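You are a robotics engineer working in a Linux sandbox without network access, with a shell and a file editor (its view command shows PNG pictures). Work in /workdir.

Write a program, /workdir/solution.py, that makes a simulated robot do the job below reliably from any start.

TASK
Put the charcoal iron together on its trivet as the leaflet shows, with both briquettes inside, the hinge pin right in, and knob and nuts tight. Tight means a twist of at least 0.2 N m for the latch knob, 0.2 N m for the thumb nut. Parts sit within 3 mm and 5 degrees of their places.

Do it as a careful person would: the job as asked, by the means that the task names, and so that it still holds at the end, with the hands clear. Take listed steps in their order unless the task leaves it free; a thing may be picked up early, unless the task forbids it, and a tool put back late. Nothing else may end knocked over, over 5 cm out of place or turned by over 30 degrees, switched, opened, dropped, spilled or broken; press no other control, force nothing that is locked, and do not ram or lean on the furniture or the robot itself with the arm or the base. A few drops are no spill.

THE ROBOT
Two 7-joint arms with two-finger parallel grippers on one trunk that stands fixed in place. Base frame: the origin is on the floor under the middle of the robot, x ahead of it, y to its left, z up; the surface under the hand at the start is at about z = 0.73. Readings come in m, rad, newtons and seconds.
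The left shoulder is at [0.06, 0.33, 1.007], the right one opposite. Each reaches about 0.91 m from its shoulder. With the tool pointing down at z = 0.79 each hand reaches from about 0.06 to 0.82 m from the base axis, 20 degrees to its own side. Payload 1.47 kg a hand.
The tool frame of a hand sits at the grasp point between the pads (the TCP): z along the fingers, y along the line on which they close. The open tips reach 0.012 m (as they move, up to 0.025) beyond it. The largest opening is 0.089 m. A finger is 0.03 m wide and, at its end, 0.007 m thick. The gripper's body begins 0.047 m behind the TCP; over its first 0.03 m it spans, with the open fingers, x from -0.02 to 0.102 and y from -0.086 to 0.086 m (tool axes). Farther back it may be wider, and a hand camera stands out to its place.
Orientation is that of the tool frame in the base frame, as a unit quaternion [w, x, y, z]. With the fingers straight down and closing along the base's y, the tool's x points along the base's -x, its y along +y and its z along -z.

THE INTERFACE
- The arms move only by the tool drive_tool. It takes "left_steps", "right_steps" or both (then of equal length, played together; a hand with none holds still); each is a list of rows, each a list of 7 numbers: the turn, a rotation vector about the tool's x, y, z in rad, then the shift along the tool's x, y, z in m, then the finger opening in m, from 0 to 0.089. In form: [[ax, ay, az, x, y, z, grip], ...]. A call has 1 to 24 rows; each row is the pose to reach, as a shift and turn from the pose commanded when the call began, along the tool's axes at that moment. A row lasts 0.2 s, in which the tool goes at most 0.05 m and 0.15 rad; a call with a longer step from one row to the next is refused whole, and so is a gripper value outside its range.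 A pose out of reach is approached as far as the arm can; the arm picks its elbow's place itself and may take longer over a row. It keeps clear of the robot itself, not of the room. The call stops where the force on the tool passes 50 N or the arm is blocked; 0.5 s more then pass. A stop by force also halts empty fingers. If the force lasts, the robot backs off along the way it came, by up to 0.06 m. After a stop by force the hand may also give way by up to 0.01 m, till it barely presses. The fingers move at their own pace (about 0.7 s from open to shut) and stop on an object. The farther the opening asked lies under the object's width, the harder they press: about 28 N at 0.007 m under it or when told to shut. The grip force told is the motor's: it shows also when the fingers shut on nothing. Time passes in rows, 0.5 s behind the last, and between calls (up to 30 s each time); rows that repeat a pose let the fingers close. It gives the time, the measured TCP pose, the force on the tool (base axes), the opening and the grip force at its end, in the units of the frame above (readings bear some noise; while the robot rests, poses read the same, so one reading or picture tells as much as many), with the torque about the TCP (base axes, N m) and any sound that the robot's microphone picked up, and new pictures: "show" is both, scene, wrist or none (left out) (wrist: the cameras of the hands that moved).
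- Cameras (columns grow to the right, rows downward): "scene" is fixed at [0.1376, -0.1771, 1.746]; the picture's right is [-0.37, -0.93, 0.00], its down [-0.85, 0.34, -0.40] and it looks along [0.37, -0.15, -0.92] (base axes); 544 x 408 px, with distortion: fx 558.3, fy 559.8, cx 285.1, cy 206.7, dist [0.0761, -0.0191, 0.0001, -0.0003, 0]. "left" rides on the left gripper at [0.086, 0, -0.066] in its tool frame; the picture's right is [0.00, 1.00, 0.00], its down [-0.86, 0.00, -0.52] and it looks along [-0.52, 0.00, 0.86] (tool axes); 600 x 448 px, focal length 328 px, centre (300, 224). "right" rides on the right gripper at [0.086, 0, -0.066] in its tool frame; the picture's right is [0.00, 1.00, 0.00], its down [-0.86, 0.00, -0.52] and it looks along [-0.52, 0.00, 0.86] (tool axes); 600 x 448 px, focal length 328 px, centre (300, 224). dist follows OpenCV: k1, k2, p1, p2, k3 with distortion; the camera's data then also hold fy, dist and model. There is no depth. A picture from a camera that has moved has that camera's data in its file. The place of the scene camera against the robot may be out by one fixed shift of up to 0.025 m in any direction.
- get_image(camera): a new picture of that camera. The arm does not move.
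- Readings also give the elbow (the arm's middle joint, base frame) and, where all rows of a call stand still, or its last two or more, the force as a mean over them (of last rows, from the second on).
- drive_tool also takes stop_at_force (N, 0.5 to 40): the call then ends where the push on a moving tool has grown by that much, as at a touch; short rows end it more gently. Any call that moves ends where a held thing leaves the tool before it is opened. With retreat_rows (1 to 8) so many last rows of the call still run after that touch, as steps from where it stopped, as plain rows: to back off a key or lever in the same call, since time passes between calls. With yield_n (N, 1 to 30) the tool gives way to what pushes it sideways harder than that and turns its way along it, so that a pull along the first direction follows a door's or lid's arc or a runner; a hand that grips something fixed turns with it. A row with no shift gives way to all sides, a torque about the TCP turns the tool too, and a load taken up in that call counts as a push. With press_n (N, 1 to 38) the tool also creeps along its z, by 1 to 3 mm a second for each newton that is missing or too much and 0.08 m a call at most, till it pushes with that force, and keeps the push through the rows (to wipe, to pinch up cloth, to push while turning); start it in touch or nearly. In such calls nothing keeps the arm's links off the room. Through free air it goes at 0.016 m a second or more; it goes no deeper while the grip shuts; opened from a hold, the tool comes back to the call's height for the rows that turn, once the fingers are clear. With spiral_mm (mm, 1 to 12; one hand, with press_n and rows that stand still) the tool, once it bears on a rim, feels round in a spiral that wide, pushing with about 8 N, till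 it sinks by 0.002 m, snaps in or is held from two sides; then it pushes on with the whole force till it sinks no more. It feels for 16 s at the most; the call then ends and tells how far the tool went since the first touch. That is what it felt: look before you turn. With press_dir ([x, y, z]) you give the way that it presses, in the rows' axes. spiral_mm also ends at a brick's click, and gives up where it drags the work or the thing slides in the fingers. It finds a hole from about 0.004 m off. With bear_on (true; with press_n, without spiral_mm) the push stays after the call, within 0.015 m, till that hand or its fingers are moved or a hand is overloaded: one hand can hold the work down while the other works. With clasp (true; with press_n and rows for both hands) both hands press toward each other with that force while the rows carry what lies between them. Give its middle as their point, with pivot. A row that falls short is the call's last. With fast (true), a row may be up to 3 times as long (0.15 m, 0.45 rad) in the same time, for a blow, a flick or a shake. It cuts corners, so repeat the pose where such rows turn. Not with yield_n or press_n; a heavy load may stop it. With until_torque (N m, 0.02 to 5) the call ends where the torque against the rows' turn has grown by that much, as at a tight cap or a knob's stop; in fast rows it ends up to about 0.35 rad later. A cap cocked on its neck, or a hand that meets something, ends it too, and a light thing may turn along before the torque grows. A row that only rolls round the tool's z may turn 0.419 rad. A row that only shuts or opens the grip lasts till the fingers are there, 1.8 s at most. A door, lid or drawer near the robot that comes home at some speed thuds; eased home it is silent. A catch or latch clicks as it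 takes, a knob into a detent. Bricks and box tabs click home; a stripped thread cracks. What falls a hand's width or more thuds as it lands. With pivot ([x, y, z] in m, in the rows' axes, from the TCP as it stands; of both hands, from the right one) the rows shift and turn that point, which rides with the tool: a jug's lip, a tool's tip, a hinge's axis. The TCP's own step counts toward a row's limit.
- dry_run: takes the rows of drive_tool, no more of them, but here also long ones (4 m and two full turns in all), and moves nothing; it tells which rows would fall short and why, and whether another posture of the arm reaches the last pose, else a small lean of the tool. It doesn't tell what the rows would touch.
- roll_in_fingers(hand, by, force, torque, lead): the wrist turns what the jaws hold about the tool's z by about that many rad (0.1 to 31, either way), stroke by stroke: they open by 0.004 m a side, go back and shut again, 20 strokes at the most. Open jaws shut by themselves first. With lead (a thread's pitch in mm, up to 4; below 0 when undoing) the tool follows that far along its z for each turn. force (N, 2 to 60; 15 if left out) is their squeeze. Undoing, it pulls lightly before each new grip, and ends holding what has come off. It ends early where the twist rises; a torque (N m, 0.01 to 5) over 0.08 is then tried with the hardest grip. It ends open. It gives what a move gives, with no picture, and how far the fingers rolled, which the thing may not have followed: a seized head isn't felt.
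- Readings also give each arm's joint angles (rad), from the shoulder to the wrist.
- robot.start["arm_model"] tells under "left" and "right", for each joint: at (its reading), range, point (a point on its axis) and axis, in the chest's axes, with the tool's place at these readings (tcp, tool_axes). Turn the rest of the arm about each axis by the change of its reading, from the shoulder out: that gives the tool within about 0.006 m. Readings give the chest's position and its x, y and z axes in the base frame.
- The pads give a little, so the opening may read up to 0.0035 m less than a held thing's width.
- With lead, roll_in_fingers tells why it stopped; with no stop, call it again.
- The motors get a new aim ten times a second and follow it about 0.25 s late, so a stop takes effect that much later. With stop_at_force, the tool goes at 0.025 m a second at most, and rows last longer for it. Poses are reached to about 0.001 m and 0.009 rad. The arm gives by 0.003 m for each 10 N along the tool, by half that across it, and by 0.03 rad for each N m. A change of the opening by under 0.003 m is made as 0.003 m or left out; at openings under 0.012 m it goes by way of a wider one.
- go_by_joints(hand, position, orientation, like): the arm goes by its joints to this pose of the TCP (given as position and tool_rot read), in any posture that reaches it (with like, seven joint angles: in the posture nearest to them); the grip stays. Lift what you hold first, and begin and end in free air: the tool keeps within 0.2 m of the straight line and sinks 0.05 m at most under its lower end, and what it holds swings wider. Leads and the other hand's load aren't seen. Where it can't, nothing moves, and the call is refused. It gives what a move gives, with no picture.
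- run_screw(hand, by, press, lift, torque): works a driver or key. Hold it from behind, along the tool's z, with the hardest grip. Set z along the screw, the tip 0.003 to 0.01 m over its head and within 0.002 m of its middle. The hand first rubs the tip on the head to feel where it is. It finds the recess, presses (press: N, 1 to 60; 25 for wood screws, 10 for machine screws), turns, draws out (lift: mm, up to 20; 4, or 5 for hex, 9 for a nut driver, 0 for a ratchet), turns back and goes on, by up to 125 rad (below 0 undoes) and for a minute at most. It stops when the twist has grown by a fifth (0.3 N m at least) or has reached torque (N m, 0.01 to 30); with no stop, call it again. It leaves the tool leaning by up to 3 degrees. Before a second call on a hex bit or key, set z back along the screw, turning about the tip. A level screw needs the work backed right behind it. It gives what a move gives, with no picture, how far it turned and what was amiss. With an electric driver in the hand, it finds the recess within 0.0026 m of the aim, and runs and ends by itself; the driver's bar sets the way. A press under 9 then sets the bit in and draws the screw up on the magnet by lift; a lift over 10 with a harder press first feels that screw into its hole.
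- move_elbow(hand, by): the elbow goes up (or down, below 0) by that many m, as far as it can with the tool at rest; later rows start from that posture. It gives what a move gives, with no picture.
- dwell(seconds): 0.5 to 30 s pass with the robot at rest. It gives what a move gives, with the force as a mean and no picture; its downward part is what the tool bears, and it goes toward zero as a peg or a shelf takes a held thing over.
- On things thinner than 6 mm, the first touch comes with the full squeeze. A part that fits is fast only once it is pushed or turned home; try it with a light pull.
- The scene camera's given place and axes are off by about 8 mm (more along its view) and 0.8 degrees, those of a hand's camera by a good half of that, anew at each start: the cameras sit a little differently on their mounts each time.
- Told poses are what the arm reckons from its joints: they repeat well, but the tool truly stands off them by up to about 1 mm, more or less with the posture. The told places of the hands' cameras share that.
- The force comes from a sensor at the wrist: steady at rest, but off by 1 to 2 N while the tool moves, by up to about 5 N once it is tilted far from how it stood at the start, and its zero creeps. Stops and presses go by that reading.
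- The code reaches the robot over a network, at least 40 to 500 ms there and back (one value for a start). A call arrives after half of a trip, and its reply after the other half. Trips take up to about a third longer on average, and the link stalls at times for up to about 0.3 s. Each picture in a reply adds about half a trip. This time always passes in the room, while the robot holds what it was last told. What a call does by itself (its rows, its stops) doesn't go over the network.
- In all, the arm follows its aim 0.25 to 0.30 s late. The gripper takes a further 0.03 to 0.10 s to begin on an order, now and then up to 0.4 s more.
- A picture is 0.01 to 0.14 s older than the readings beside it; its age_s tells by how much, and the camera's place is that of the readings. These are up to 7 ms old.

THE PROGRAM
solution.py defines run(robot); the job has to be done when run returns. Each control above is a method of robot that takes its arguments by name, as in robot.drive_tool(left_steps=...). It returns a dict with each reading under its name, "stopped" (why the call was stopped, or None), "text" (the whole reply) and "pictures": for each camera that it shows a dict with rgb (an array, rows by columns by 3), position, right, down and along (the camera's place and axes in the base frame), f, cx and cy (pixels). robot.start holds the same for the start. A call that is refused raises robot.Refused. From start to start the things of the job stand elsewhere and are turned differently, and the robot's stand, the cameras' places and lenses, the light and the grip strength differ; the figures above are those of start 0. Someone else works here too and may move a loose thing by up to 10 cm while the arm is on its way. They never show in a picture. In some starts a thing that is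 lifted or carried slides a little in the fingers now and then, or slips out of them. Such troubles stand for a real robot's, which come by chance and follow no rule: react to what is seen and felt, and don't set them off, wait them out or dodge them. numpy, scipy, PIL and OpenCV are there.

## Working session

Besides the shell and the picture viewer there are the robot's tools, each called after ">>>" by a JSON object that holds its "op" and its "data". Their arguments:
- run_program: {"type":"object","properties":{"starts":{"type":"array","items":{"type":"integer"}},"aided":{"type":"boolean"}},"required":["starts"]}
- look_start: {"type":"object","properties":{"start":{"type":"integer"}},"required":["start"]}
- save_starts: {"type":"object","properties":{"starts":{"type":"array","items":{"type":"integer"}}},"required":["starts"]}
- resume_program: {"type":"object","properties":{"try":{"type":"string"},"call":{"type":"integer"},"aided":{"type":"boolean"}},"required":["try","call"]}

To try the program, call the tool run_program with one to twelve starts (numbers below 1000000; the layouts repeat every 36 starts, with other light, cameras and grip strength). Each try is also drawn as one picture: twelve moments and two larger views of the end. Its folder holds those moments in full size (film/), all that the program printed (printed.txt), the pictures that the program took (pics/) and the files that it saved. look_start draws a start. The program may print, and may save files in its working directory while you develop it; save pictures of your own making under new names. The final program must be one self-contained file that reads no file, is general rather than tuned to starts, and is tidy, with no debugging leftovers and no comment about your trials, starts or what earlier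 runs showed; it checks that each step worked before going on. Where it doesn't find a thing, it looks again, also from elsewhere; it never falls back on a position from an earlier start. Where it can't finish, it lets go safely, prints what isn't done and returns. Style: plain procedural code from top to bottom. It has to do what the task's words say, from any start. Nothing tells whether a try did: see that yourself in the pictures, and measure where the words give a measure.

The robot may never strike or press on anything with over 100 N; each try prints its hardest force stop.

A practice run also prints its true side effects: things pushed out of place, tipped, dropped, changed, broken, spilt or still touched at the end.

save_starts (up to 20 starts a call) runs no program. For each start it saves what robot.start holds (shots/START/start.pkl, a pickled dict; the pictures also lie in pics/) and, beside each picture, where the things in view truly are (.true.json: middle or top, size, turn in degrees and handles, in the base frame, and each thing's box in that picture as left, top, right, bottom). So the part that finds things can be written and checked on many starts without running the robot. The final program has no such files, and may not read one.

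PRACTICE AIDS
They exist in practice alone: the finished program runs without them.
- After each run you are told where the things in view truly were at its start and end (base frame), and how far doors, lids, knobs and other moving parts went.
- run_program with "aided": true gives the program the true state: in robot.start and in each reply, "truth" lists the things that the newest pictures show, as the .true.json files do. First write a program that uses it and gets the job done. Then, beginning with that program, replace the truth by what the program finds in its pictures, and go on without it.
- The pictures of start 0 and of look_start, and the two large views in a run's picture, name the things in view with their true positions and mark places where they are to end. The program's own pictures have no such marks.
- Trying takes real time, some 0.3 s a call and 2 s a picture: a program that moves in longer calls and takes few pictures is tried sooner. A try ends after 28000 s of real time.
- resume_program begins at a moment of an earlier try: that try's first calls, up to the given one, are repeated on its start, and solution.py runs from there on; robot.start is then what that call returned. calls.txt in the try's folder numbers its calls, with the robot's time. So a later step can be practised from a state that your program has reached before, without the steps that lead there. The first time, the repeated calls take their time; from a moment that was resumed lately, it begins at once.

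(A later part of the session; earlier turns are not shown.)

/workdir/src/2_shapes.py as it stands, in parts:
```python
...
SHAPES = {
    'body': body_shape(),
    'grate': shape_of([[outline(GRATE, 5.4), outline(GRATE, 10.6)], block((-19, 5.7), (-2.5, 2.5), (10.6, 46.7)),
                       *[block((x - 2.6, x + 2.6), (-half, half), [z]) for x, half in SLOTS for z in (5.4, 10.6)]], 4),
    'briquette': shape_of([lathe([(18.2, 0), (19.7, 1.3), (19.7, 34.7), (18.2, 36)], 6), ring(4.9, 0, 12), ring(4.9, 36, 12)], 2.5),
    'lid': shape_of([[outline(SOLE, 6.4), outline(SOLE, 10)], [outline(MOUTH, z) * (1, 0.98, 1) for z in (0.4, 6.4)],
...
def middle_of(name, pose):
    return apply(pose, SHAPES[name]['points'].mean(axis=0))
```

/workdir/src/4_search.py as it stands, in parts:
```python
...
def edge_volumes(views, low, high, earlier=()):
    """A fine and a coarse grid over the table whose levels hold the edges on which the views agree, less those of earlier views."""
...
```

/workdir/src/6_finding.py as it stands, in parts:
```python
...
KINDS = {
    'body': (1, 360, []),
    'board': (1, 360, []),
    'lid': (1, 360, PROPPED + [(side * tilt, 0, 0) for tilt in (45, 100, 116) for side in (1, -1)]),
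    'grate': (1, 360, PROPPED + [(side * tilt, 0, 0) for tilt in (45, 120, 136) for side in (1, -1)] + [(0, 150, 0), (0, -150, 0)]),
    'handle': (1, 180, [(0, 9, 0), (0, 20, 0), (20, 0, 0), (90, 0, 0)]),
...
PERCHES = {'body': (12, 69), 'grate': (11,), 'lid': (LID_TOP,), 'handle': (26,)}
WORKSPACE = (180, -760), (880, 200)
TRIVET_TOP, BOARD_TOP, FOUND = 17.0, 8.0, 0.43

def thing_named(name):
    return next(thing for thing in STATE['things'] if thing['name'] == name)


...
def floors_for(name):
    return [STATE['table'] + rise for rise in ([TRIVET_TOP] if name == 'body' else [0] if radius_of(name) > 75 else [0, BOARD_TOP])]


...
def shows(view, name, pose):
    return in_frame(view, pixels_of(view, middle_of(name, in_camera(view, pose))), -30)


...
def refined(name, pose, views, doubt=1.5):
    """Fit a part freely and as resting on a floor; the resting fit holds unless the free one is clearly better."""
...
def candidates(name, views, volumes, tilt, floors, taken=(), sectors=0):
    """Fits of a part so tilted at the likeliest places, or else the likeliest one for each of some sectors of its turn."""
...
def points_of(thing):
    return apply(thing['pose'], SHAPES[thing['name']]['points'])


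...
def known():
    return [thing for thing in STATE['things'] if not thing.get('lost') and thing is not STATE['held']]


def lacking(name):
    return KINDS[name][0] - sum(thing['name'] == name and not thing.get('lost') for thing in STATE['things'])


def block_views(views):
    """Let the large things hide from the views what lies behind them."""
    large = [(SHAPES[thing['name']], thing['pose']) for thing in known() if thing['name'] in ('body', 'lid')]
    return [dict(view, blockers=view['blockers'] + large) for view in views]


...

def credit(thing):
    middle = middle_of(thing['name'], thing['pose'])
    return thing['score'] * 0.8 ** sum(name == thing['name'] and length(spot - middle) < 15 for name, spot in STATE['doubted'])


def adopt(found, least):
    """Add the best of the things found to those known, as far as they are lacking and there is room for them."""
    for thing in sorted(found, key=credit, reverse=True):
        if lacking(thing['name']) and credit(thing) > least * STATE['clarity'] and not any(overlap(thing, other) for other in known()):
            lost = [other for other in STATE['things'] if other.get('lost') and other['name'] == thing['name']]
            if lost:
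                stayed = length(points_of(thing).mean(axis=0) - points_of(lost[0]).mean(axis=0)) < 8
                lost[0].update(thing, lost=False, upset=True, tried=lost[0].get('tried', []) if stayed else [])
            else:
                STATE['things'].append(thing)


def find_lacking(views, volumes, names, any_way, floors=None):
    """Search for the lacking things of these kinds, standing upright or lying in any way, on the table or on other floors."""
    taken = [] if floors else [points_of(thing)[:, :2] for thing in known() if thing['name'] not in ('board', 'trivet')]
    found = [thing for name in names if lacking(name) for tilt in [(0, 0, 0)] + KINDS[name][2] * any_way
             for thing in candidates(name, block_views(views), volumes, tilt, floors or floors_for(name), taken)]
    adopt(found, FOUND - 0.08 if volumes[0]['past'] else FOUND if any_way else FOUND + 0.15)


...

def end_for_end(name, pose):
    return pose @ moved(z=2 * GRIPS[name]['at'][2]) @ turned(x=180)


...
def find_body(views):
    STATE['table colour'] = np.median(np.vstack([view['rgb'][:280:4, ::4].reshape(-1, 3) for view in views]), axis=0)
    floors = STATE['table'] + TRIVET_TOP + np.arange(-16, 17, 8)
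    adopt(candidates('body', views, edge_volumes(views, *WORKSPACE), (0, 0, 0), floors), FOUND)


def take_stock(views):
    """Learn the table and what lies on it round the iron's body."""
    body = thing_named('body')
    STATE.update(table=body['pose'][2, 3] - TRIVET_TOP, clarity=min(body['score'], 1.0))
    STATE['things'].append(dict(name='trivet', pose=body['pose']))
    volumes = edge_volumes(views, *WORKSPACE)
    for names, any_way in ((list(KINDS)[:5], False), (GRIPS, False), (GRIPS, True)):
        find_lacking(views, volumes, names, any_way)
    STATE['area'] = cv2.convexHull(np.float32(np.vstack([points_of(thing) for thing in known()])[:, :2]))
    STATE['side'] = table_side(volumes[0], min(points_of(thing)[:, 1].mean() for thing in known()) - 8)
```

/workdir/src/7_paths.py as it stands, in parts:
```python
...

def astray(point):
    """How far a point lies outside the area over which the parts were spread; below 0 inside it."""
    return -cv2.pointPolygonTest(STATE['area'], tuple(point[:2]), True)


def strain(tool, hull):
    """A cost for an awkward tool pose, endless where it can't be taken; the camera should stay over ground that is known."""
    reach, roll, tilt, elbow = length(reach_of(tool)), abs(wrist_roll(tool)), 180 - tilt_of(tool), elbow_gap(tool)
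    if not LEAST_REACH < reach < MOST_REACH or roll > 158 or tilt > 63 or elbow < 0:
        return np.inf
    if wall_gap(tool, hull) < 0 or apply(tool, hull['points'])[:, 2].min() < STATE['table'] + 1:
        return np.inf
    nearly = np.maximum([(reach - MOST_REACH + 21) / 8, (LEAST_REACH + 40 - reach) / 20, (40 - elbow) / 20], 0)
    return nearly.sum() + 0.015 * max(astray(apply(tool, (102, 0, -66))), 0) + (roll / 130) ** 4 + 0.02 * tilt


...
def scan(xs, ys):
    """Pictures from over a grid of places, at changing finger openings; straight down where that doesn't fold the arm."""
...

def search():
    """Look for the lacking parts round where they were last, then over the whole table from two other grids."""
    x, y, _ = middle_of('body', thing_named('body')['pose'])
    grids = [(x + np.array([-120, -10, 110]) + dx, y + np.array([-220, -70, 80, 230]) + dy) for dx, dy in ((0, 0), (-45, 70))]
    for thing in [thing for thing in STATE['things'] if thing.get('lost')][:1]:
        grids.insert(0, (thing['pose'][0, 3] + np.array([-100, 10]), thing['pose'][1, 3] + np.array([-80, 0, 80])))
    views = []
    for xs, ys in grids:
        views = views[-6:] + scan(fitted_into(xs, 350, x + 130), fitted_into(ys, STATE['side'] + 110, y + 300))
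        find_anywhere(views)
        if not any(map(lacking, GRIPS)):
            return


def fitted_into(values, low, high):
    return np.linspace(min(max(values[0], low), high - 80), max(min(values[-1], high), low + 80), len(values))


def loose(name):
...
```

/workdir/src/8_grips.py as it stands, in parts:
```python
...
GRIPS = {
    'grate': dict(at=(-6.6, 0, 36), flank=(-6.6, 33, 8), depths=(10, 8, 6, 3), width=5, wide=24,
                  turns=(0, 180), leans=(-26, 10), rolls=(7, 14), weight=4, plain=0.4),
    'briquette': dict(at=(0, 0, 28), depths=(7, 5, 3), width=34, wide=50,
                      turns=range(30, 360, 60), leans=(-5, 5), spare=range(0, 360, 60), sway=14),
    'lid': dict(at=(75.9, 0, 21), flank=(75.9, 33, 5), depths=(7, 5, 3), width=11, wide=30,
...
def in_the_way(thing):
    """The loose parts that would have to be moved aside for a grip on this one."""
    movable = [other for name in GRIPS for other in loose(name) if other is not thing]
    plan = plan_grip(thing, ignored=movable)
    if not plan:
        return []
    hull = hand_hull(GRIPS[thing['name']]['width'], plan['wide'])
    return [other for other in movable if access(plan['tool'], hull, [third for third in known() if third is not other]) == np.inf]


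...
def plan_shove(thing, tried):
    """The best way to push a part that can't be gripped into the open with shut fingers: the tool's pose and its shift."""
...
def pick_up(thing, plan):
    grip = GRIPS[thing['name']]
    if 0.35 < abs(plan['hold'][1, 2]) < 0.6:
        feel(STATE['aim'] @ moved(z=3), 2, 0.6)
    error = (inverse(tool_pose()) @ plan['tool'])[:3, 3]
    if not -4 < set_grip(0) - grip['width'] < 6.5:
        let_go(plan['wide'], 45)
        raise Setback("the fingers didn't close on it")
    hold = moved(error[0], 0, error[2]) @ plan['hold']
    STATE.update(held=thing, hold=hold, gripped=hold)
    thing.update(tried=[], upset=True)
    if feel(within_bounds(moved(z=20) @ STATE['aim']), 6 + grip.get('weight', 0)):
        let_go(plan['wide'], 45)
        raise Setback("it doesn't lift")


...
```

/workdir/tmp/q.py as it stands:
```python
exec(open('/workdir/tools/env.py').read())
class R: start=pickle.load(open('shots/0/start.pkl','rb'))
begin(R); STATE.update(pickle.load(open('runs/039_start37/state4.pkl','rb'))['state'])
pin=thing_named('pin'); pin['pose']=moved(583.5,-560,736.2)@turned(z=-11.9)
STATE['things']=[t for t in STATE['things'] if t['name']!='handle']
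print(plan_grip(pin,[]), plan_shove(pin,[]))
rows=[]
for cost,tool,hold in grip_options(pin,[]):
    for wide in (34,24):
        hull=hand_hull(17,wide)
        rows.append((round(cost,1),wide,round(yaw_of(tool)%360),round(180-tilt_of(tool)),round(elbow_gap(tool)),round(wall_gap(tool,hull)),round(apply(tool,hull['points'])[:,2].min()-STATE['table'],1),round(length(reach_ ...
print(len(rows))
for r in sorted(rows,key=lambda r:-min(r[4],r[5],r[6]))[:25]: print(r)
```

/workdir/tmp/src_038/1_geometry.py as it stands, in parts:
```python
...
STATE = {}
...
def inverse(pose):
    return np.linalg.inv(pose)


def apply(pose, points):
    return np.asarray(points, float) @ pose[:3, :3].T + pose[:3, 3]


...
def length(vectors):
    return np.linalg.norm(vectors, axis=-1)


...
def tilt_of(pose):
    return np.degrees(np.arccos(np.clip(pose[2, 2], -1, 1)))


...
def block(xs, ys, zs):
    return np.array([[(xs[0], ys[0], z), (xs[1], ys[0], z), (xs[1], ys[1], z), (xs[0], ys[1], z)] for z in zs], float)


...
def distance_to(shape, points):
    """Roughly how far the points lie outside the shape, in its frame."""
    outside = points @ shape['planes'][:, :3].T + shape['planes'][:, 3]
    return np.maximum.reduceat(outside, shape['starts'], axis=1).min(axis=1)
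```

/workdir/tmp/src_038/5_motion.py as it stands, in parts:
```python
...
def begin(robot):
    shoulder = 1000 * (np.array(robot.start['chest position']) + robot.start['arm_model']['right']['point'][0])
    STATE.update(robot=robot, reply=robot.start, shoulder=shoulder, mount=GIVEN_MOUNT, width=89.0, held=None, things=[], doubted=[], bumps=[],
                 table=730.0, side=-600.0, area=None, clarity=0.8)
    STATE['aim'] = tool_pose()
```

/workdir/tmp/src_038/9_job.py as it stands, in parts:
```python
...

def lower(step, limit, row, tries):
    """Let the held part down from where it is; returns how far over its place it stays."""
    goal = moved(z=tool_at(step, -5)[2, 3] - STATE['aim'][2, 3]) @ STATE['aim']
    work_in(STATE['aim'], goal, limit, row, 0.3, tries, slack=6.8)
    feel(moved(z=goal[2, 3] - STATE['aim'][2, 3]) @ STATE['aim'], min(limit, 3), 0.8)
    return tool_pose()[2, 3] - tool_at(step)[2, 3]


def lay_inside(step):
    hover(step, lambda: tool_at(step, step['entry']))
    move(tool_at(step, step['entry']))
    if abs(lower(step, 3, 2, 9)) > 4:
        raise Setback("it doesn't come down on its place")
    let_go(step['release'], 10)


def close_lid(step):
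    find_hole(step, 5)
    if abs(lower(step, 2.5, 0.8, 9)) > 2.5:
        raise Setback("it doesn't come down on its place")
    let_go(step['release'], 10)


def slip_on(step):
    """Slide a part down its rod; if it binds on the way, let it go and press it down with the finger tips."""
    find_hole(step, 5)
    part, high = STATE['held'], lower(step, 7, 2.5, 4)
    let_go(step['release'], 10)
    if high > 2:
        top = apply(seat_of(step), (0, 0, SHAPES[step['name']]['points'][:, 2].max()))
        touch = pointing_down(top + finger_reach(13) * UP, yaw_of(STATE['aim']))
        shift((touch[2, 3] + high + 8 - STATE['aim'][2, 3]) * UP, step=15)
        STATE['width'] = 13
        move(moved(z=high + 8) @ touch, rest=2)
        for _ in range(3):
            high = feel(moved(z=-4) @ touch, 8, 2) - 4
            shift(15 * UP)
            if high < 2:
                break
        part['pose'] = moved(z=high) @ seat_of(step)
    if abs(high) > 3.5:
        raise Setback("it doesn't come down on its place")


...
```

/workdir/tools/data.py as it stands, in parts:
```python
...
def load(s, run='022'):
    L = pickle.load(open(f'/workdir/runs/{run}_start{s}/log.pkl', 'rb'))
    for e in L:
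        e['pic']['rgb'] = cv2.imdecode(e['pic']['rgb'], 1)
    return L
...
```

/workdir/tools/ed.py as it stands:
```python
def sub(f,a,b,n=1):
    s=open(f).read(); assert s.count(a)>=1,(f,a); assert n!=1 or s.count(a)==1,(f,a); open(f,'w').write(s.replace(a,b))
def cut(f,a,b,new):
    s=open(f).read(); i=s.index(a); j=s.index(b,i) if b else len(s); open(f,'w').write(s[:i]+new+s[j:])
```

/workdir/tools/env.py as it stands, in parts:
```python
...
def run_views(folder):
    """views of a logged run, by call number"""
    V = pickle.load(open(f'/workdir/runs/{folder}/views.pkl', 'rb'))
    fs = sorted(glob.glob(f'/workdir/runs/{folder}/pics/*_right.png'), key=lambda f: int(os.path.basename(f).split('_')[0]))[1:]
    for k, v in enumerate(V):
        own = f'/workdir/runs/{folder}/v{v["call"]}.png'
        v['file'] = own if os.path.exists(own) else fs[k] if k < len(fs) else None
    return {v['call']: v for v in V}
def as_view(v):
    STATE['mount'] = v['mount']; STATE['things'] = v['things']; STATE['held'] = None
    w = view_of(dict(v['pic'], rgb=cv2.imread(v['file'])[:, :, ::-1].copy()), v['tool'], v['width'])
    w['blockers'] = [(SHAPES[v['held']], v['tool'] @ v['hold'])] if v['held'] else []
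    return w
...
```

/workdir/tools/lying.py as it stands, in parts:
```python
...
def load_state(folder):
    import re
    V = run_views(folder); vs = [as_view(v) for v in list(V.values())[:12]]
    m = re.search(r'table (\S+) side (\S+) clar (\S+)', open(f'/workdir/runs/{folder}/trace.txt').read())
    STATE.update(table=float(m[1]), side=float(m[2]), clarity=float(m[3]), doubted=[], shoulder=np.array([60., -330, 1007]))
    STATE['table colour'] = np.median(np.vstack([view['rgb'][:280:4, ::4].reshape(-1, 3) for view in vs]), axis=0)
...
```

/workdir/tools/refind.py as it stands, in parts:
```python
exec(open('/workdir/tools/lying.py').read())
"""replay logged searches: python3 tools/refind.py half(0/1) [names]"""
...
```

```bash
cd /workdir && sed -i 's/round(elbow_gap(tool))/round(max(elbow_gap(tool),-999))/' tmp/q.py && timeout 300 python3 tmp/q.py | tail -26
```

```text
2340
(4.6, 24, 168, 15, 116, 13, np.float64(1.6), 465, 5, inf, np.float64(0.49453819319710973), np.float64(0.0))
(np.float64(10.2), 24, 168, 15, 117, 14, np.float64(1.6), 459, 5, inf, np.float64(0.4114751672475407), np.float64(0.0))
(np.float64(10.2), 24, 168, 15, 114, 11, np.float64(1.6), 471, 5, inf, np.float64(0.5776019736215048), np.float64(0.0))
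(np.float64(10.7), 24, 168, 15, 119, 15, np.float64(1.6), 454, 5, inf, np.float64(0.3422556103667801), np.float64(0.0))
(np.float64(10.7), 24, 168, 15, 113, 10, np.float64(1.6), 476, 5, inf, np.float64(0.6468207772090531), np.float64(0.0))
(np.float64(9.6), 24, 348, 15, 116, 13, np.float64(1.6), 465, -175)
(np.float64(10.2), 24, 348, 15, 114, 11, np.float64(1.6), 471, -175)
(np.float64(10.2), 24, 348, 15, 117, 14, np.float64(1.6), 459, -175)
(np.float64(10.7), 24, 348, 15, 113, 10, np.float64(1.6), 476, -175)
(np.float64(10.7), 24, 348, 15, 119, 15, np.float64(1.6), 454, -175)
(np.float64(11.3), 24, 166, 17, 117, 13, np.float64(1.4), 441, 3, inf, np.float64(0.33913373975911626), np.float64(0.15999999999999945))
(np.float64(11.3), 24, 350, 17, 114, 13, np.float64(1.4), 490, -173)
(np.float64(11.3), 24, 170, 17, 114, 13, np.float64(1.4), 490, 7, inf, np.float64(0.7031837243003356), np.float64(0.16000000000000114))
(np.float64(11.3), 24, 346, 17, 117, 13, np.float64(1.4), 441, -177)
(np.float64(12.0), 24, 164, 22, 119, 15, np.float64(1.1), 409, 1, inf, np.float64(0.43593313351775426), np.float64(0.32))
(np.float64(12.0), 24, 352, 22, 107, 10, np.float64(1.1), 528, -171)
(np.float64(12.0), 24, 172, 22, 107, 10, np.float64(1.1), 528, 9, inf, np.float64(1.0909965100553378), np.float64(0.32))
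(np.float64(12.0), 24, 344, 22, 119, 15, np.float64(1.1), 409, -179)
(np.float64(10.8), 24, 166, 17, 118, 14, np.float64(0.7), 436, 3)
(np.float64(10.8), 24, 350, 17, 113, 12, np.float64(0.7), 495, -173)
(np.float64(10.8), 24, 170, 17, 113, 12, np.float64(0.7), 495, 7)
(np.float64(10.8), 24, 346, 17, 118, 14, np.float64(0.7), 436, -177)
(np.float64(13.3), 24, 162, 29, 120, 17, np.float64(0.7), 377, 0)
(np.float64(13.4), 24, 355, 29, 97, 8, np.float64(0.7), 571, -169)
(np.float64(13.4), 24, 175, 29, 97, 8, np.float64(0.7), 571, 11)
```

```bash
cd /workdir && cp -r src tmp/src_039 && python3 - <<'E'
exec(open('tools/ed.py').read())
f='src/6_finding.py'
sub(f,"TRIVET_TOP, BOARD_TOP, FOUND = 17.0, 8.0, 0.43","TRIVET_TOP, BOARD_TOP = 17.0, 8.0\nSURE, LIKELY, POSSIBLE = 0.58, 0.43, 0.35")
cut(f,"def credit(thing):","def adopt(",'''def astray(point):
    """How far a point lies outside the area over which the parts were spread; below 0 inside it."""
    return -cv2.pointPolygonTest(STATE['area'], tuple(point[:2]), True)


def credit(thing):
    """A find's score, less for each time that its place has proved wrong and for lying far outside."""
    middle = middle_of(thing['name'], thing['pose'])
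    doubts = sum(name == thing['name'] and length(spot - middle) < 15 for name, spot in STATE['doubted'])
    return thing['score'] * 0.8 ** (doubts + (astray(middle) > 50))


''')
cut(f,"def find_lacking(","def end_for_end(",'''def finds(views, volumes, names, any_way, floors=None):
    """Candidates for the lacking things of these kinds, standing upright or lying in any way, on the table or on other floors."""
    taken = [] if floors else [points_of(thing)[:, :2] for thing in known() if thing['name'] not in ('board', 'trivet')]
    return [thing for name in names if lacking(name) for tilt in [(0, 0, 0)] + KINDS[name][2] * any_way
            for thing in candidates(name, block_views(views), volumes, tilt, floors or floors_for(name), taken)]


def check_loose(views):
    for thing in known():
        showing = [view for view in views if shows(view, thing['name'], thing['pose'])]
        if thing['name'] in GRIPS and not thing.get('placed') and len(showing) > 2:
            pose, score = refined(thing['name'], thing['pose'], block_views(showing))
            thing.update(dict(lost=True) if score < 0.55 * thing['score'] else dict(pose=pose))


def find_anywhere(views):
    """Search the table and then the tops of things till the lacking parts are found for sure; returns all finds."""
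    found, searches = [], [(WORKSPACE, (), False, None), (WORKSPACE, STATE['first views'], True, None), (WORKSPACE, (), True, None)]
    for thing in known():
        if thing['name'] in PERCHES:
            spots = points_of(thing)[:, :2]
            floors = [thing['pose'][2, 3] + rise for rise in PERCHES[thing['name']]]
            searches.append(((spots.min(axis=0) - 50, spots.max(axis=0) + 50), (), True, floors))
    for corners, earlier, any_way, floors in searches:
        if any(map(lacking, GRIPS)):
            found += finds(views, edge_volumes(views, *corners, earlier), GRIPS, any_way, floors)
            adopt(found, SURE)
    return found


''')
sub(f,"(0, 0, 0), floors), FOUND)","(0, 0, 0), floors), LIKELY)")
sub(f,"        find_lacking(views, volumes, names, any_way)\n","        adopt(finds(views, volumes, names, any_way), LIKELY if any_way else SURE)\n")
f='src/7_paths.py'
cut(f,"def astray(point):","def strain(","")
cut(f,"def search():","def fitted_into(",'''def search():
    """Look for the lacking parts round where they were last, then over the whole table from two other grids, content with ever less."""
    x, y, _ = middle_of('body', thing_named('body')['pose'])
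    grids = [(x + np.array([-120, -10, 110]) + dx, y + np.array([-220, -70, 80, 230]) + dy, least)
             for dx, dy, least in ((0, 0, LIKELY), (-45, 70, POSSIBLE))]
    for thing in [thing for thing in STATE['things'] if thing.get('lost')][:1]:
        grids.insert(0, (thing['pose'][0, 3] + np.array([-100, 10]), thing['pose'][1, 3] + np.array([-80, 0, 80]), SURE))
    views, found = [], []
    for xs, ys, least in grids:
        views = views[-6:] + scan(fitted_into(xs, 350, x + 130), fitted_into(ys, STATE['side'] + 110, y + 300))
        check_loose(views)
        found += find_anywhere(views)
        adopt(found, least)
        if not any(map(lacking, GRIPS)):
            return


''')
f='src/5_motion.py'
sub(f,"area=None,","area=np.float32(list(itertools.product(*zip(*WORKSPACE))))[[0, 1, 3, 2], None],")
f='src/8_grips.py'
sub(f,'''    """The loose parts that would have to be moved aside for a grip on this one."""
''','''    """The loose parts that would have to be moved aside for a grip on this one, or else for a push."""
''')
sub(f,'''    if not plan:
        return []
    hull =''','''    if not plan:
        near = [other for other in movable if distance_to(SHAPES[other['name']], apply(inverse(other['pose']), points_of(thing))).min() < 40]
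        return near if near and not plan_shove(thing, ()) else []
    hull =''')
sub(f,"6 + grip.get('weight', 0)):","6 + grip.get('weight', 0)) > 8:")
f='src/9_job.py'
sub(f,"def lower(step, limit, row, tries):","def lower(step, limit, row, pitch):")
sub(f,"limit, row, 0.3, tries, slack=6.8)","limit, row, pitch, 9, slack=6.8)")
sub(f,"lower(step, 3, 2, 9)","lower(step, 3, 2, 0.3)")
sub(f,"lower(step, 2.5, 0.8, 9)","lower(step, 2.5, 0.8, 0.3)")
sub(f,"lower(step, 7, 2.5, 4)","lower(step, 7, 2.5, 0.55)")
E
grep -n "FOUND\|find_lacking" src/*.py dev/*.py tools/*.py; cat tools/stock.py | head -30; sed -n 1,40p src/1_geometry.py
```

```text
exec(open('/workdir/tools/env.py').read())
for s in map(int,sys.argv[1:]):
    L=load(s); T=truths(L); STATE.update(mount=GIVEN_MOUNT,things=[],doubted=[],held=None,table=730.0,clarity=0.8); V=[mkview(e,0) for e in L[:12]]
    t0=time.process_time(); find_mount(V); find_body(V); calibrate_mount(V+[mkview(e,0) for e in L[12:15]],known(),()); take_stock(V); out=[]
    for t in STATE['things']:
        n=t['name']
        if n not in MID: continue
        tr=[u for k,ts in T.items() if NAMES.get(k)==n for u in ts]
        u=min(tr,key=lambda u:length(np.array(u['centre'])*1000-apply(t['pose'],MID[n]))); d=length(np.array(u['centre'])*1000-apply(t['pose'],MID[n]))
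        out.append(f"{n[:3]} {t['score']:.2f}"+(f"!{d:.0f}" if d>2.5 else '')+(f"/t{tilt_of(t['pose']):.0f}({u['tilt']})" if tilt_of(t['pose'])>0.5 or (u['tilt'] and n!='pin') else ''))
    print(s,len(STATE['things']),f"tab {STATE['table']:.1f} side {STATE['side']-T['charcoal iron body'][0]['centre'][1]*1000:.0f} {time.process_time()-t0:.0f}s",' '.join(out),flush=True)
    pickle.dump({k:STATE[k] for k in ('things','table','side','area','mount','table colour','clarity')},open(f'/workdir/tmp/stock{s}.pkl','wb'))
"""Puts the charcoal iron together with the right arm and its hand camera.

Lengths are in mm and angles in degrees; a pose is a 4 x 4 matrix.
"""
import functools
import itertools

import cv2
import numpy as np
from scipy.spatial.transform import Rotation

STATE = {}
UP = np.array([0.0, 0.0, 1.0])


# ------------------------------------------------------------------ geometry

def pose_of(position=(0, 0, 0), turn=(0, 0, 0)):
    pose = np.eye(4)
    pose[:3, :3] = Rotation.from_rotvec(np.radians(turn)).as_matrix()
    pose[:3, 3] = position
    return pose


def moved(x=0.0, y=0.0, z=0.0):
    return pose_of((x, y, z))


def turned(x=0.0, y=0.0, z=0.0):
    return pose_of(turn=(x, y, z))


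def inverse(pose):
    return np.linalg.inv(pose)


def apply(pose, points):
    return np.asarray(points, float) @ pose[:3, :3].T + pose[:3, 3]
```

```bash
cd /workdir && python3 - <<'E'
exec(open('tools/ed.py').read())
sub('src/5_motion.py',"area=np.float32(list(itertools.product(*zip(*WORKSPACE))))[[0, 1, 3, 2], None],","area=outline_of(block(*zip(*WORKSPACE), [0])),")
sub('src/6_finding.py',"def astray(point):",'''def outline_of(points):
    return cv2.convexHull(np.float32(points[:, :2]))


def astray(point):''')
sub('src/6_finding.py',"cv2.convexHull(np.float32(np.vstack([points_of(thing) for thing in known()])[:, :2]))","outline_of(np.vstack([points_of(thing) for thing in known()]))")
sub('tools/stock.py',"table=730.0,clarity=0.8)","table=730.0,clarity=0.8,area=outline_of(block(*zip(*WORKSPACE), [0])))")
sub('tools/lying.py',"    STATE['table colour'] = np","    STATE['area'] = pickle.load(open(f'/workdir/runs/{folder}/state0.pkl', 'rb'))['state']['area']\n    STATE['table colour'] = np")
E
cat > tmp/q2.py <<'E'
exec(open('/workdir/tools/lying.py').read())
import copy
folder='039_start43'
SS=searches(folder); load_state(folder)
STATE['first views'] = [as_view(v) for v in list(run_views(folder).values())[:12]]
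S=[S for S in SS if S[0]['call']>408][0]
W=[as_view(v) for v in S[:6]]; STATE['things']=copy.deepcopy(S[0]['things'])
t0=time.process_time(); check_loose(W); found=find_anywhere(W)
for t in sorted(found,key=credit,reverse=True)[:5]: print(t['name'],t['pose'][:3,3],round(tilt_of(t['pose'])),round(t['score'],2),round(credit(t),2))
print(lacking('pillar'),time.process_time()-t0)
E
timeout 500 python3 tmp/q2.py; timeout 200 python3 tools/stock.py 3
```

```text
pillar [ 461.61 -572.33  754.28] 0 1.08 1.08
pillar [ 560.74 -339.85  768.88] 1 0.57 0.57
pillar [ 567.91 -416.53  772.4 ] 7 0.5 0.5
pillar [ 549.31 -187.4   737.54] 72 0.44 0.44
pillar [ 549.74 -192.75  737.56] 70 0.4 0.4
0 24.910629953Traceback (most recent call last):
  File "/workdir/tools/stock.py", line 3, in <module>
    L=load(s); T=truths(L); STATE.update(mount=GIVEN_MOUNT,things=[],doubted=[],held=None,table=730.0,clarity=0.8,area=outline_of(block(*zip(*WORKSPACE), [0]))); V=[mkview(e,0) for e in L[:12]]
                                                                                                                       ~~~~~~~~~~^^^^^^^^^^^^^^^^^^^^^^^^^^^^^^
  File "/workdir/src/6_finding.py", line 128, in outline_of
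    return cv2.convexHull(np.float32(points[:, :2]))
           ~~~~~~~~~~~~~~^^^^^^^^^^^^^^^^^^^^^^^^^^^
cv2.error: OpenCV(4.12.0) /io/opencv/modules/imgproc/src/convhull.cpp:143: error: (-215:Assertion failed) total >= 0 && (depth == CV_32F || depth == CV_32S) in function 'convexHull'
```

```bash
cd /workdir && python3 - <<'E'
exec(open('tools/ed.py').read())
sub('src/6_finding.py',"cv2.convexHull(np.float32(points[:, :2]))","cv2.convexHull(np.array(points[:, :2], np.float32, order='C'))")
sub('src/6_finding.py','''    for thing in known():
        if thing['name'] in PERCHES:
''','''    covered = ('body', 'grate') if any(thing['name'] == 'lid' and thing.get('placed') for thing in known()) else ()
    for thing in known():
        if thing['name'] in PERCHES and thing['name'] not in covered:
''')
E
timeout 200 python3 tools/stock.py 3; timeout 500 python3 tmp/q2.py; python3 tools/build.py log
```

```text
pillar [ 461.61 -572.33  754.28] 0 1.08 1.08
pillar [ 549.31 -187.4   737.54] 72 0.44 0.44
pillar [ 549.74 -192.75  737.56] 70 0.4 0.4
pillar [ 550.21 -178.42  731.66] 78 0.34 0.34
pillar [ 526.97 -422.38  753.7 ] 81 0.28 0.28
0 21.030471636
Traceback (most recent call last):
  File "/workdir/tools/stock.py", line 3, in <module>
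    L=load(s); T=truths(L); STATE.update(mount=GIVEN_MOUNT,things=[],doubted=[],held=None,table=730.0,clarity=0.8,area=outline_of(block(*zip(*WORKSPACE), [0]))); V=[mkview(e,0) for e in L[:12]]
                                                                                                                       ~~~~~~~~~~^^^^^^^^^^^^^^^^^^^^^^^^^^^^^^
  File "/workdir/src/6_finding.py", line 128, in outline_of
    return cv2.convexHull(np.array(points[:, :2], np.float32, order='C'))
           ~~~~~~~~~~~~~~^^^^^^^^^^^^^^^^^^^^^^^^^^^^^^^^^^^^^^^^^^^^^^^^
cv2.error: OpenCV(4.12.0) /io/opencv/modules/imgproc/src/convhull.cpp:143: error: (-215:Assertion failed) total >= 0 && (depth == CV_32F || depth == CV_32S) in function 'convexHull'
```

```bash
cd /workdir && sed -n 40,135p src/1_geometry.py; cat src/2_shapes.py
```

```text
def turn_of(pose):
    return np.degrees(Rotation.from_matrix(pose[:3, :3]).as_rotvec())


def length(vectors):
    return np.linalg.norm(vectors, axis=-1)


def unit(vectors):
    return vectors / (length(vectors)[..., None] + 1e-12)


def heading(vector):
    return np.degrees(np.arctan2(vector[1], vector[0]))


def wrap(angle, period=360.0):
    return (angle + period / 2) % period - period / 2


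def tilt_of(pose):
    return np.degrees(np.arccos(np.clip(pose[2, 2], -1, 1)))


# ------------------------------------------------------------------ shapes

def ring(radius, z, corners=16, x=0.0):
    angles = (np.arange(corners) + 0.5) * 2 * np.pi / corners
    return np.c_[x + radius * np.cos(angles), radius * np.sin(angles), np.full(corners, float(z))]


def lathe(profile, corners=16, x=0.0):
    return np.array([ring(radius, z, corners, x) for radius, z in profile])


def outline(stations, z):
    """A convex outline, symmetric about x, from (x, half width) pairs."""
    side = [(x, -half, z) for x, half in stations]
    return np.array(side + [(x, -y, z) for x, y, _ in side[::-1] if y], float)


def block(xs, ys, zs):
    return np.array([[(xs[0], ys[0], z), (xs[1], ys[0], z), (xs[1], ys[1], z), (xs[0], ys[1], z)] for z in zs], float)


def shape_of(lofts, spacing):
    """Edge samples and convex pieces of a thing given as stacks of rings; a lone ring is a mark on a face."""
    edges, pieces = [], []
    for rings in lofts:
        rings = np.array(rings, float, ndmin=3)
        onward = np.roll(rings, -1, axis=1)
        axis = unit(np.cross(rings[0], onward[0]).sum(axis=0))
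        sides = unit(np.cross(onward[1:] - rings[:-1], rings[1:] - onward[:-1]))
        cap = np.broadcast_to(axis, rings[:1].shape)
        faces = np.concatenate([-cap, sides, cap])
        edges.append(np.stack([rings, onward, faces[:-1], faces[1:]], axis=2).reshape(-1, 4, 3))
        edges.append(np.stack([rings[:-1], rings[1:], np.roll(sides, 1, axis=1), sides], axis=2).reshape(-1, 4, 3))
        for low, high, normals in zip(rings[:-1], rings[1:], sides):
            if (high[0] - low[0]) @ axis > 0.1:
                normals, anchors = np.vstack([normals, -axis, axis]), np.vstack([low, low[0], high[0]])
                pieces.append((np.c_[normals, -(normals * anchors).sum(axis=1)], np.vstack([low, high])))
    first, last, one, other = np.concatenate(edges).transpose(1, 0, 2)
    counts = np.round(length(last - first) / spacing + 0.3).astype(int)
    owner = np.repeat(np.arange(len(counts)), counts)
    share = np.concatenate([(np.arange(count) + 0.5) / count for count in counts if count])
    return dict(points=first[owner] + share[:, None] * (last - first)[owner], tangents=unit(last - first)[owner],
                one=one[owner], other=other[owner], corners=[corners for _, corners in pieces],
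                planes=np.vstack([planes for planes, _ in pieces]),
                starts=np.cumsum([0] + [len(planes) for planes, _ in pieces[:-1]]))


def hidden(shape, points, eye):
    """Which of the points the shape hides from the eye, all in the shape's frame."""
    normals, offsets = shape['planes'][:, :3], shape['planes'][:, 3]
    outside = points @ normals.T + offsets + 0.15
    rate = unit(eye - points) @ normals.T
    crossing = -outside / np.where(abs(rate) < 1e-9, 1e-9, rate)
    enter = np.maximum.reduceat(np.where(rate <= -1e-9, crossing, 0.0), shape['starts'], axis=1)
    leave = np.minimum.reduceat(np.where(rate > -1e-9, crossing, 1e9), shape['starts'], axis=1)
    return (np.maximum(enter, 0) < leave).any(axis=1)


def visible_edges(shape, eye):
    """Indices of the samples on outlines and creases that an eye in the shape's frame sees."""
    sight = eye - shape['points']
    one, other = (sight * shape['one']).sum(axis=1) > 0, (sight * shape['other']).sum(axis=1) > 0
    crease = (shape['one'] * shape['other']).sum(axis=1) < 0.75
    found = np.flatnonzero((one != other) | (one & crease))
    return found[~hidden(shape, shape['points'][found], eye)]


def distance_to(shape, points):
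    """Roughly how far the points lie outside the shape, in its frame."""
    outside = points @ shape['planes'][:, :3].T + shape['planes'][:, 3]
    return np.maximum.reduceat(outside, shape['starts'], axis=1).min(axis=1)


# ------------------------------------------------------------------ the parts and the hand

SOLE = [(0, 44.9), (30, 47.7), (60, 48.2), (92, 46.0), (120, 40.1), (146, 30.6), (170, 18.0), (195, 0)]
MOUTH = [(5, 40.3), (30.3, 42.7), (59.9, 43.2), (91.3, 41.0), (118.6, 35.3), (144, 26.0), (163.1, 16.0)]
BEAD = [(8, 37.6), (30.5, 39.7), (59.8, 40.2), (90.9, 38), (117.8, 32.4), (142.8, 23.2), (154.5, 17.2)]
GRATE = [(-74, 39.0), (-35, 41.6), (-10, 40.9), (15, 38.7), (42, 32.1), (60, 25.4), (74.4, 18.3)]
SLOTS = [(-63.7, 32.8), (-51.7, 33.8), (-39.7, 33.8), (-27.7, 33.8), (16.3, 30.8), (28.3, 27.8), (40.3, 24.8), (52.3, 20.8)]
RIM, STUD_X, STUD_TOP, HINGE_X, HINGE_Z = 72.0, 171.0, 88.5, -11.0, 75.3
ROD_XS, ROD_TOP, LID_TOP = (25.0, 125.0), 105.5, 11.0


def barrel(radius, ys, z):
    return apply(moved(HINGE_X, 0, z) @ turned(x=-90), lathe([(radius, y) for y in ys]))


def body_shape():
    """The body, with the edges of a solid block but hollow to hands and eyes."""
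    fittings = [lathe([(2.85, RIM), (2.85, STUD_TOP)], 12, STUD_X), barrel(8.45, (13.4, 22), HINGE_Z), barrel(8.45, (-22, -13.4), HINGE_Z)]
    outer, inner = outline(SOLE, RIM), outline(MOUTH + [(MOUTH[-1][0], 0)], RIM)
    tops = np.stack([outer, np.roll(outer, -1, axis=0), np.roll(inner, -1, axis=0), inner], axis=1)
    hollow = shape_of([[outline(SOLE, 0.5), outline(SOLE, 12)], *[[top * (1, 1, 12 / RIM), top] for top in tops], *fittings], 4)
    solid = shape_of([[outline(SOLE, 0.5), outer], outline(MOUTH, RIM), *fittings,
                      *[barrel(3.4, [y], HINGE_Z) for y in (-22, -13.4, 13.4, 22)]], 4)
    return dict(solid, corners=hollow['corners'], planes=hollow['planes'], starts=hollow['starts'])


def handle_section(x, scale):
    quarters = [(7.9 * a + 6.2 * np.cos(angle), 6.8 * b + 6.2 * np.sin(angle))
                for k, (a, b) in enumerate(((1, 1), (-1, 1), (-1, -1), (1, -1))) for angle in np.radians(90 * k + np.arange(0, 91, 30))]
    return [(x, scale * y, 13 + scale * z) for y, z in quarters]


FINGER = [block((-14.6, 14.6), (0, 2.15), (-37, 0)), block((-15.7, 15.7), (2.15, 7), (-37, -1)),
          block((-7.9, 7.9), (7, 13.8), (-45, -10.3))]
PAD = [block((-16, 16), (0.6, 7.4), (-37, 0.3)), block((-8, 8), (7, 14.3), (-45, -10))]
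LINK = np.vstack([block((-19, 19), (3, 44), [-78]), block((-19, 19), (3, 21), [-38])])
SHAPES = {
    'body': body_shape(),
    'grate': shape_of([[outline(GRATE, 5.4), outline(GRATE, 10.6)], block((-19, 5.7), (-2.5, 2.5), (10.6, 46.7)),
                       *[block((x - 2.6, x + 2.6), (-half, half), [z]) for x, half in SLOTS for z in (5.4, 10.6)]], 4),
    'briquette': shape_of([lathe([(18.2, 0), (19.7, 1.3), (19.7, 34.7), (18.2, 36)], 6), ring(4.9, 0, 12), ring(4.9, 36, 12)], 2.5),
    'lid': shape_of([[outline(SOLE, 6.4), outline(SOLE, 10)], [outline(MOUTH, z) * (1, 0.98, 1) for z in (0.4, 6.4)],
                     outline(BEAD, 10.3) + (0.4, 0, 0), outline(BEAD, 12) - (0.4, 0, 0),
                     *[ring(3.25, z, 12, STUD_X) for z in (6.2, 10.2)], barrel(8.4, (-12.6, 12.6), 9.1),
                     block((59.6, 92.2), (-5.7, 5.7), (10, 29)), *[lathe([(2.8, 10), (2.8, 105)], 12, x) for x in ROD_XS]], 4),
    'pin': shape_of([apply(turned(y=90), lathe([(7.9, -18), (9.1, -17), (9.1, -1), (7.9, 0)], 6)),
                     apply(turned(y=90), lathe([(3, 0), (3, 42.5), (1.4, 47)], 12))], 1.5),
    'knob': shape_of([lathe([(13.4, 5.6), (13.4, 15)], 6), lathe([(8.9, 0), (8.9, 4)]), ring(2.8, 0, 12),
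                      lathe([(7.8, 16), (5.8, 20), (3.7, 22), (6.1, 25.4), (4.8, 29.3)])], 1.5),
    'pillar': shape_of([lathe([(9.5, 0), (9.5, 4.3), (6.6, 8.2), (8.2, 28), (6.6, 47.8), (9.5, 51.7), (9.5, 56)]),
                        ring(3.25, 0, 12), ring(3.25, 56, 12)], 2),
    'handle': shape_of([[handle_section(x, scale) for x, scale in ((-66.8, 0.85), (-62.4, 1), (62.4, 1), (66.8, 0.85))],
                        *[ring(3.4, z, 12, x) for x in (-50, 50) for z in (0, 26)]], 2.5),
    'nut': shape_of([lathe([(12.9, 4), (12.9, 14)], 24), lathe([(8.5, 0), (8.5, 4)], 18), ring(3.2, 0, 12), ring(3.2, 14, 12)], 1.5),
    'board': shape_of([block((-65, 65), (-75, 75), (0, 8)), block((35.8, 45.8), (-71.4, -41), (8, 13)),
                       *[lathe([(2.3, 8), (2.3, 22)], 8, 34.5) + (0, y, 0) for y in (3.5, 55)],
                       *[ring(3.5, 8, 8, x) + (0, y, 0) for x, y in ((-57.4, 66.6), (56.6, -20.2))]], 3),
    'trivet': shape_of([[outline([(1.16 * x - 12, half + 9) for x, half in SOLE], z) for z in (-17, 4)]], 6),
    'finger': shape_of(FINGER, 2),
}
GIVEN_MOUNT = moved(86, 0, -66) @ turned(y=-31.12) @ turned(z=90)


def finger_reach(width):
    """How far the finger tips stand beyond the TCP at this opening."""
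    return np.sqrt(55 ** 2 - (width / 2 - 9) ** 2) - 30


def finger_poses(width):
    return [turned(z=side) @ moved(0, width / 2, finger_reach(width)) for side in (0, 180)]


def hand_shape(width, pieces=(*PAD, LINK)):
    """What of the hand may stand in its own camera's way."""
    return shape_of([apply(pose, rings) for pose in finger_poses(width) for rings in pieces], 8)


def middle_of(name, pose):
    return apply(pose, SHAPES[name]['points'].mean(axis=0))
```

```bash
cd /workdir && python3 - <<'E'
exec(open('tools/ed.py').read())
sub('src/6_finding.py',"cv2.convexHull(np.array(points[:, :2], np.float32, order='C'))","cv2.convexHull(np.float32(points[:, :2]))")
sub('src/5_motion.py',"outline_of(block(*zip(*WORKSPACE), [0]))","outline_of(block(*zip(*WORKSPACE), [0])[0])")
sub('tools/stock.py',"outline_of(block(*zip(*WORKSPACE), [0]))","outline_of(block(*zip(*WORKSPACE), [0])[0])")
E
timeout 200 python3 tools/stock.py 3; timeout 100 python3 tmp/q.py | head -5; python3 tools/build.py log
```

```text
3 14 tab 728.5 side -361 41s bod 1.17 gra 1.15 han 0.89 lid 0.65 nut 1.09 pil 1.05 nut 1.02 pil 1.02 bri 0.95 bri 0.94 kno 0.93 pin 0.70
None {'tool': array([[   0.72,    0.69,   -0.05,  559.27],
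       [   0.6 ,   -0.66,   -0.45, -583.47],
       [  -0.34,    0.29,   -0.89,  759.49],
       [   0.  ,    0.  ,    0.  ,    1.  ]]), 'wide': 0, 'shove': array([76.6 , 64.28,  0.  ])}
2340
```

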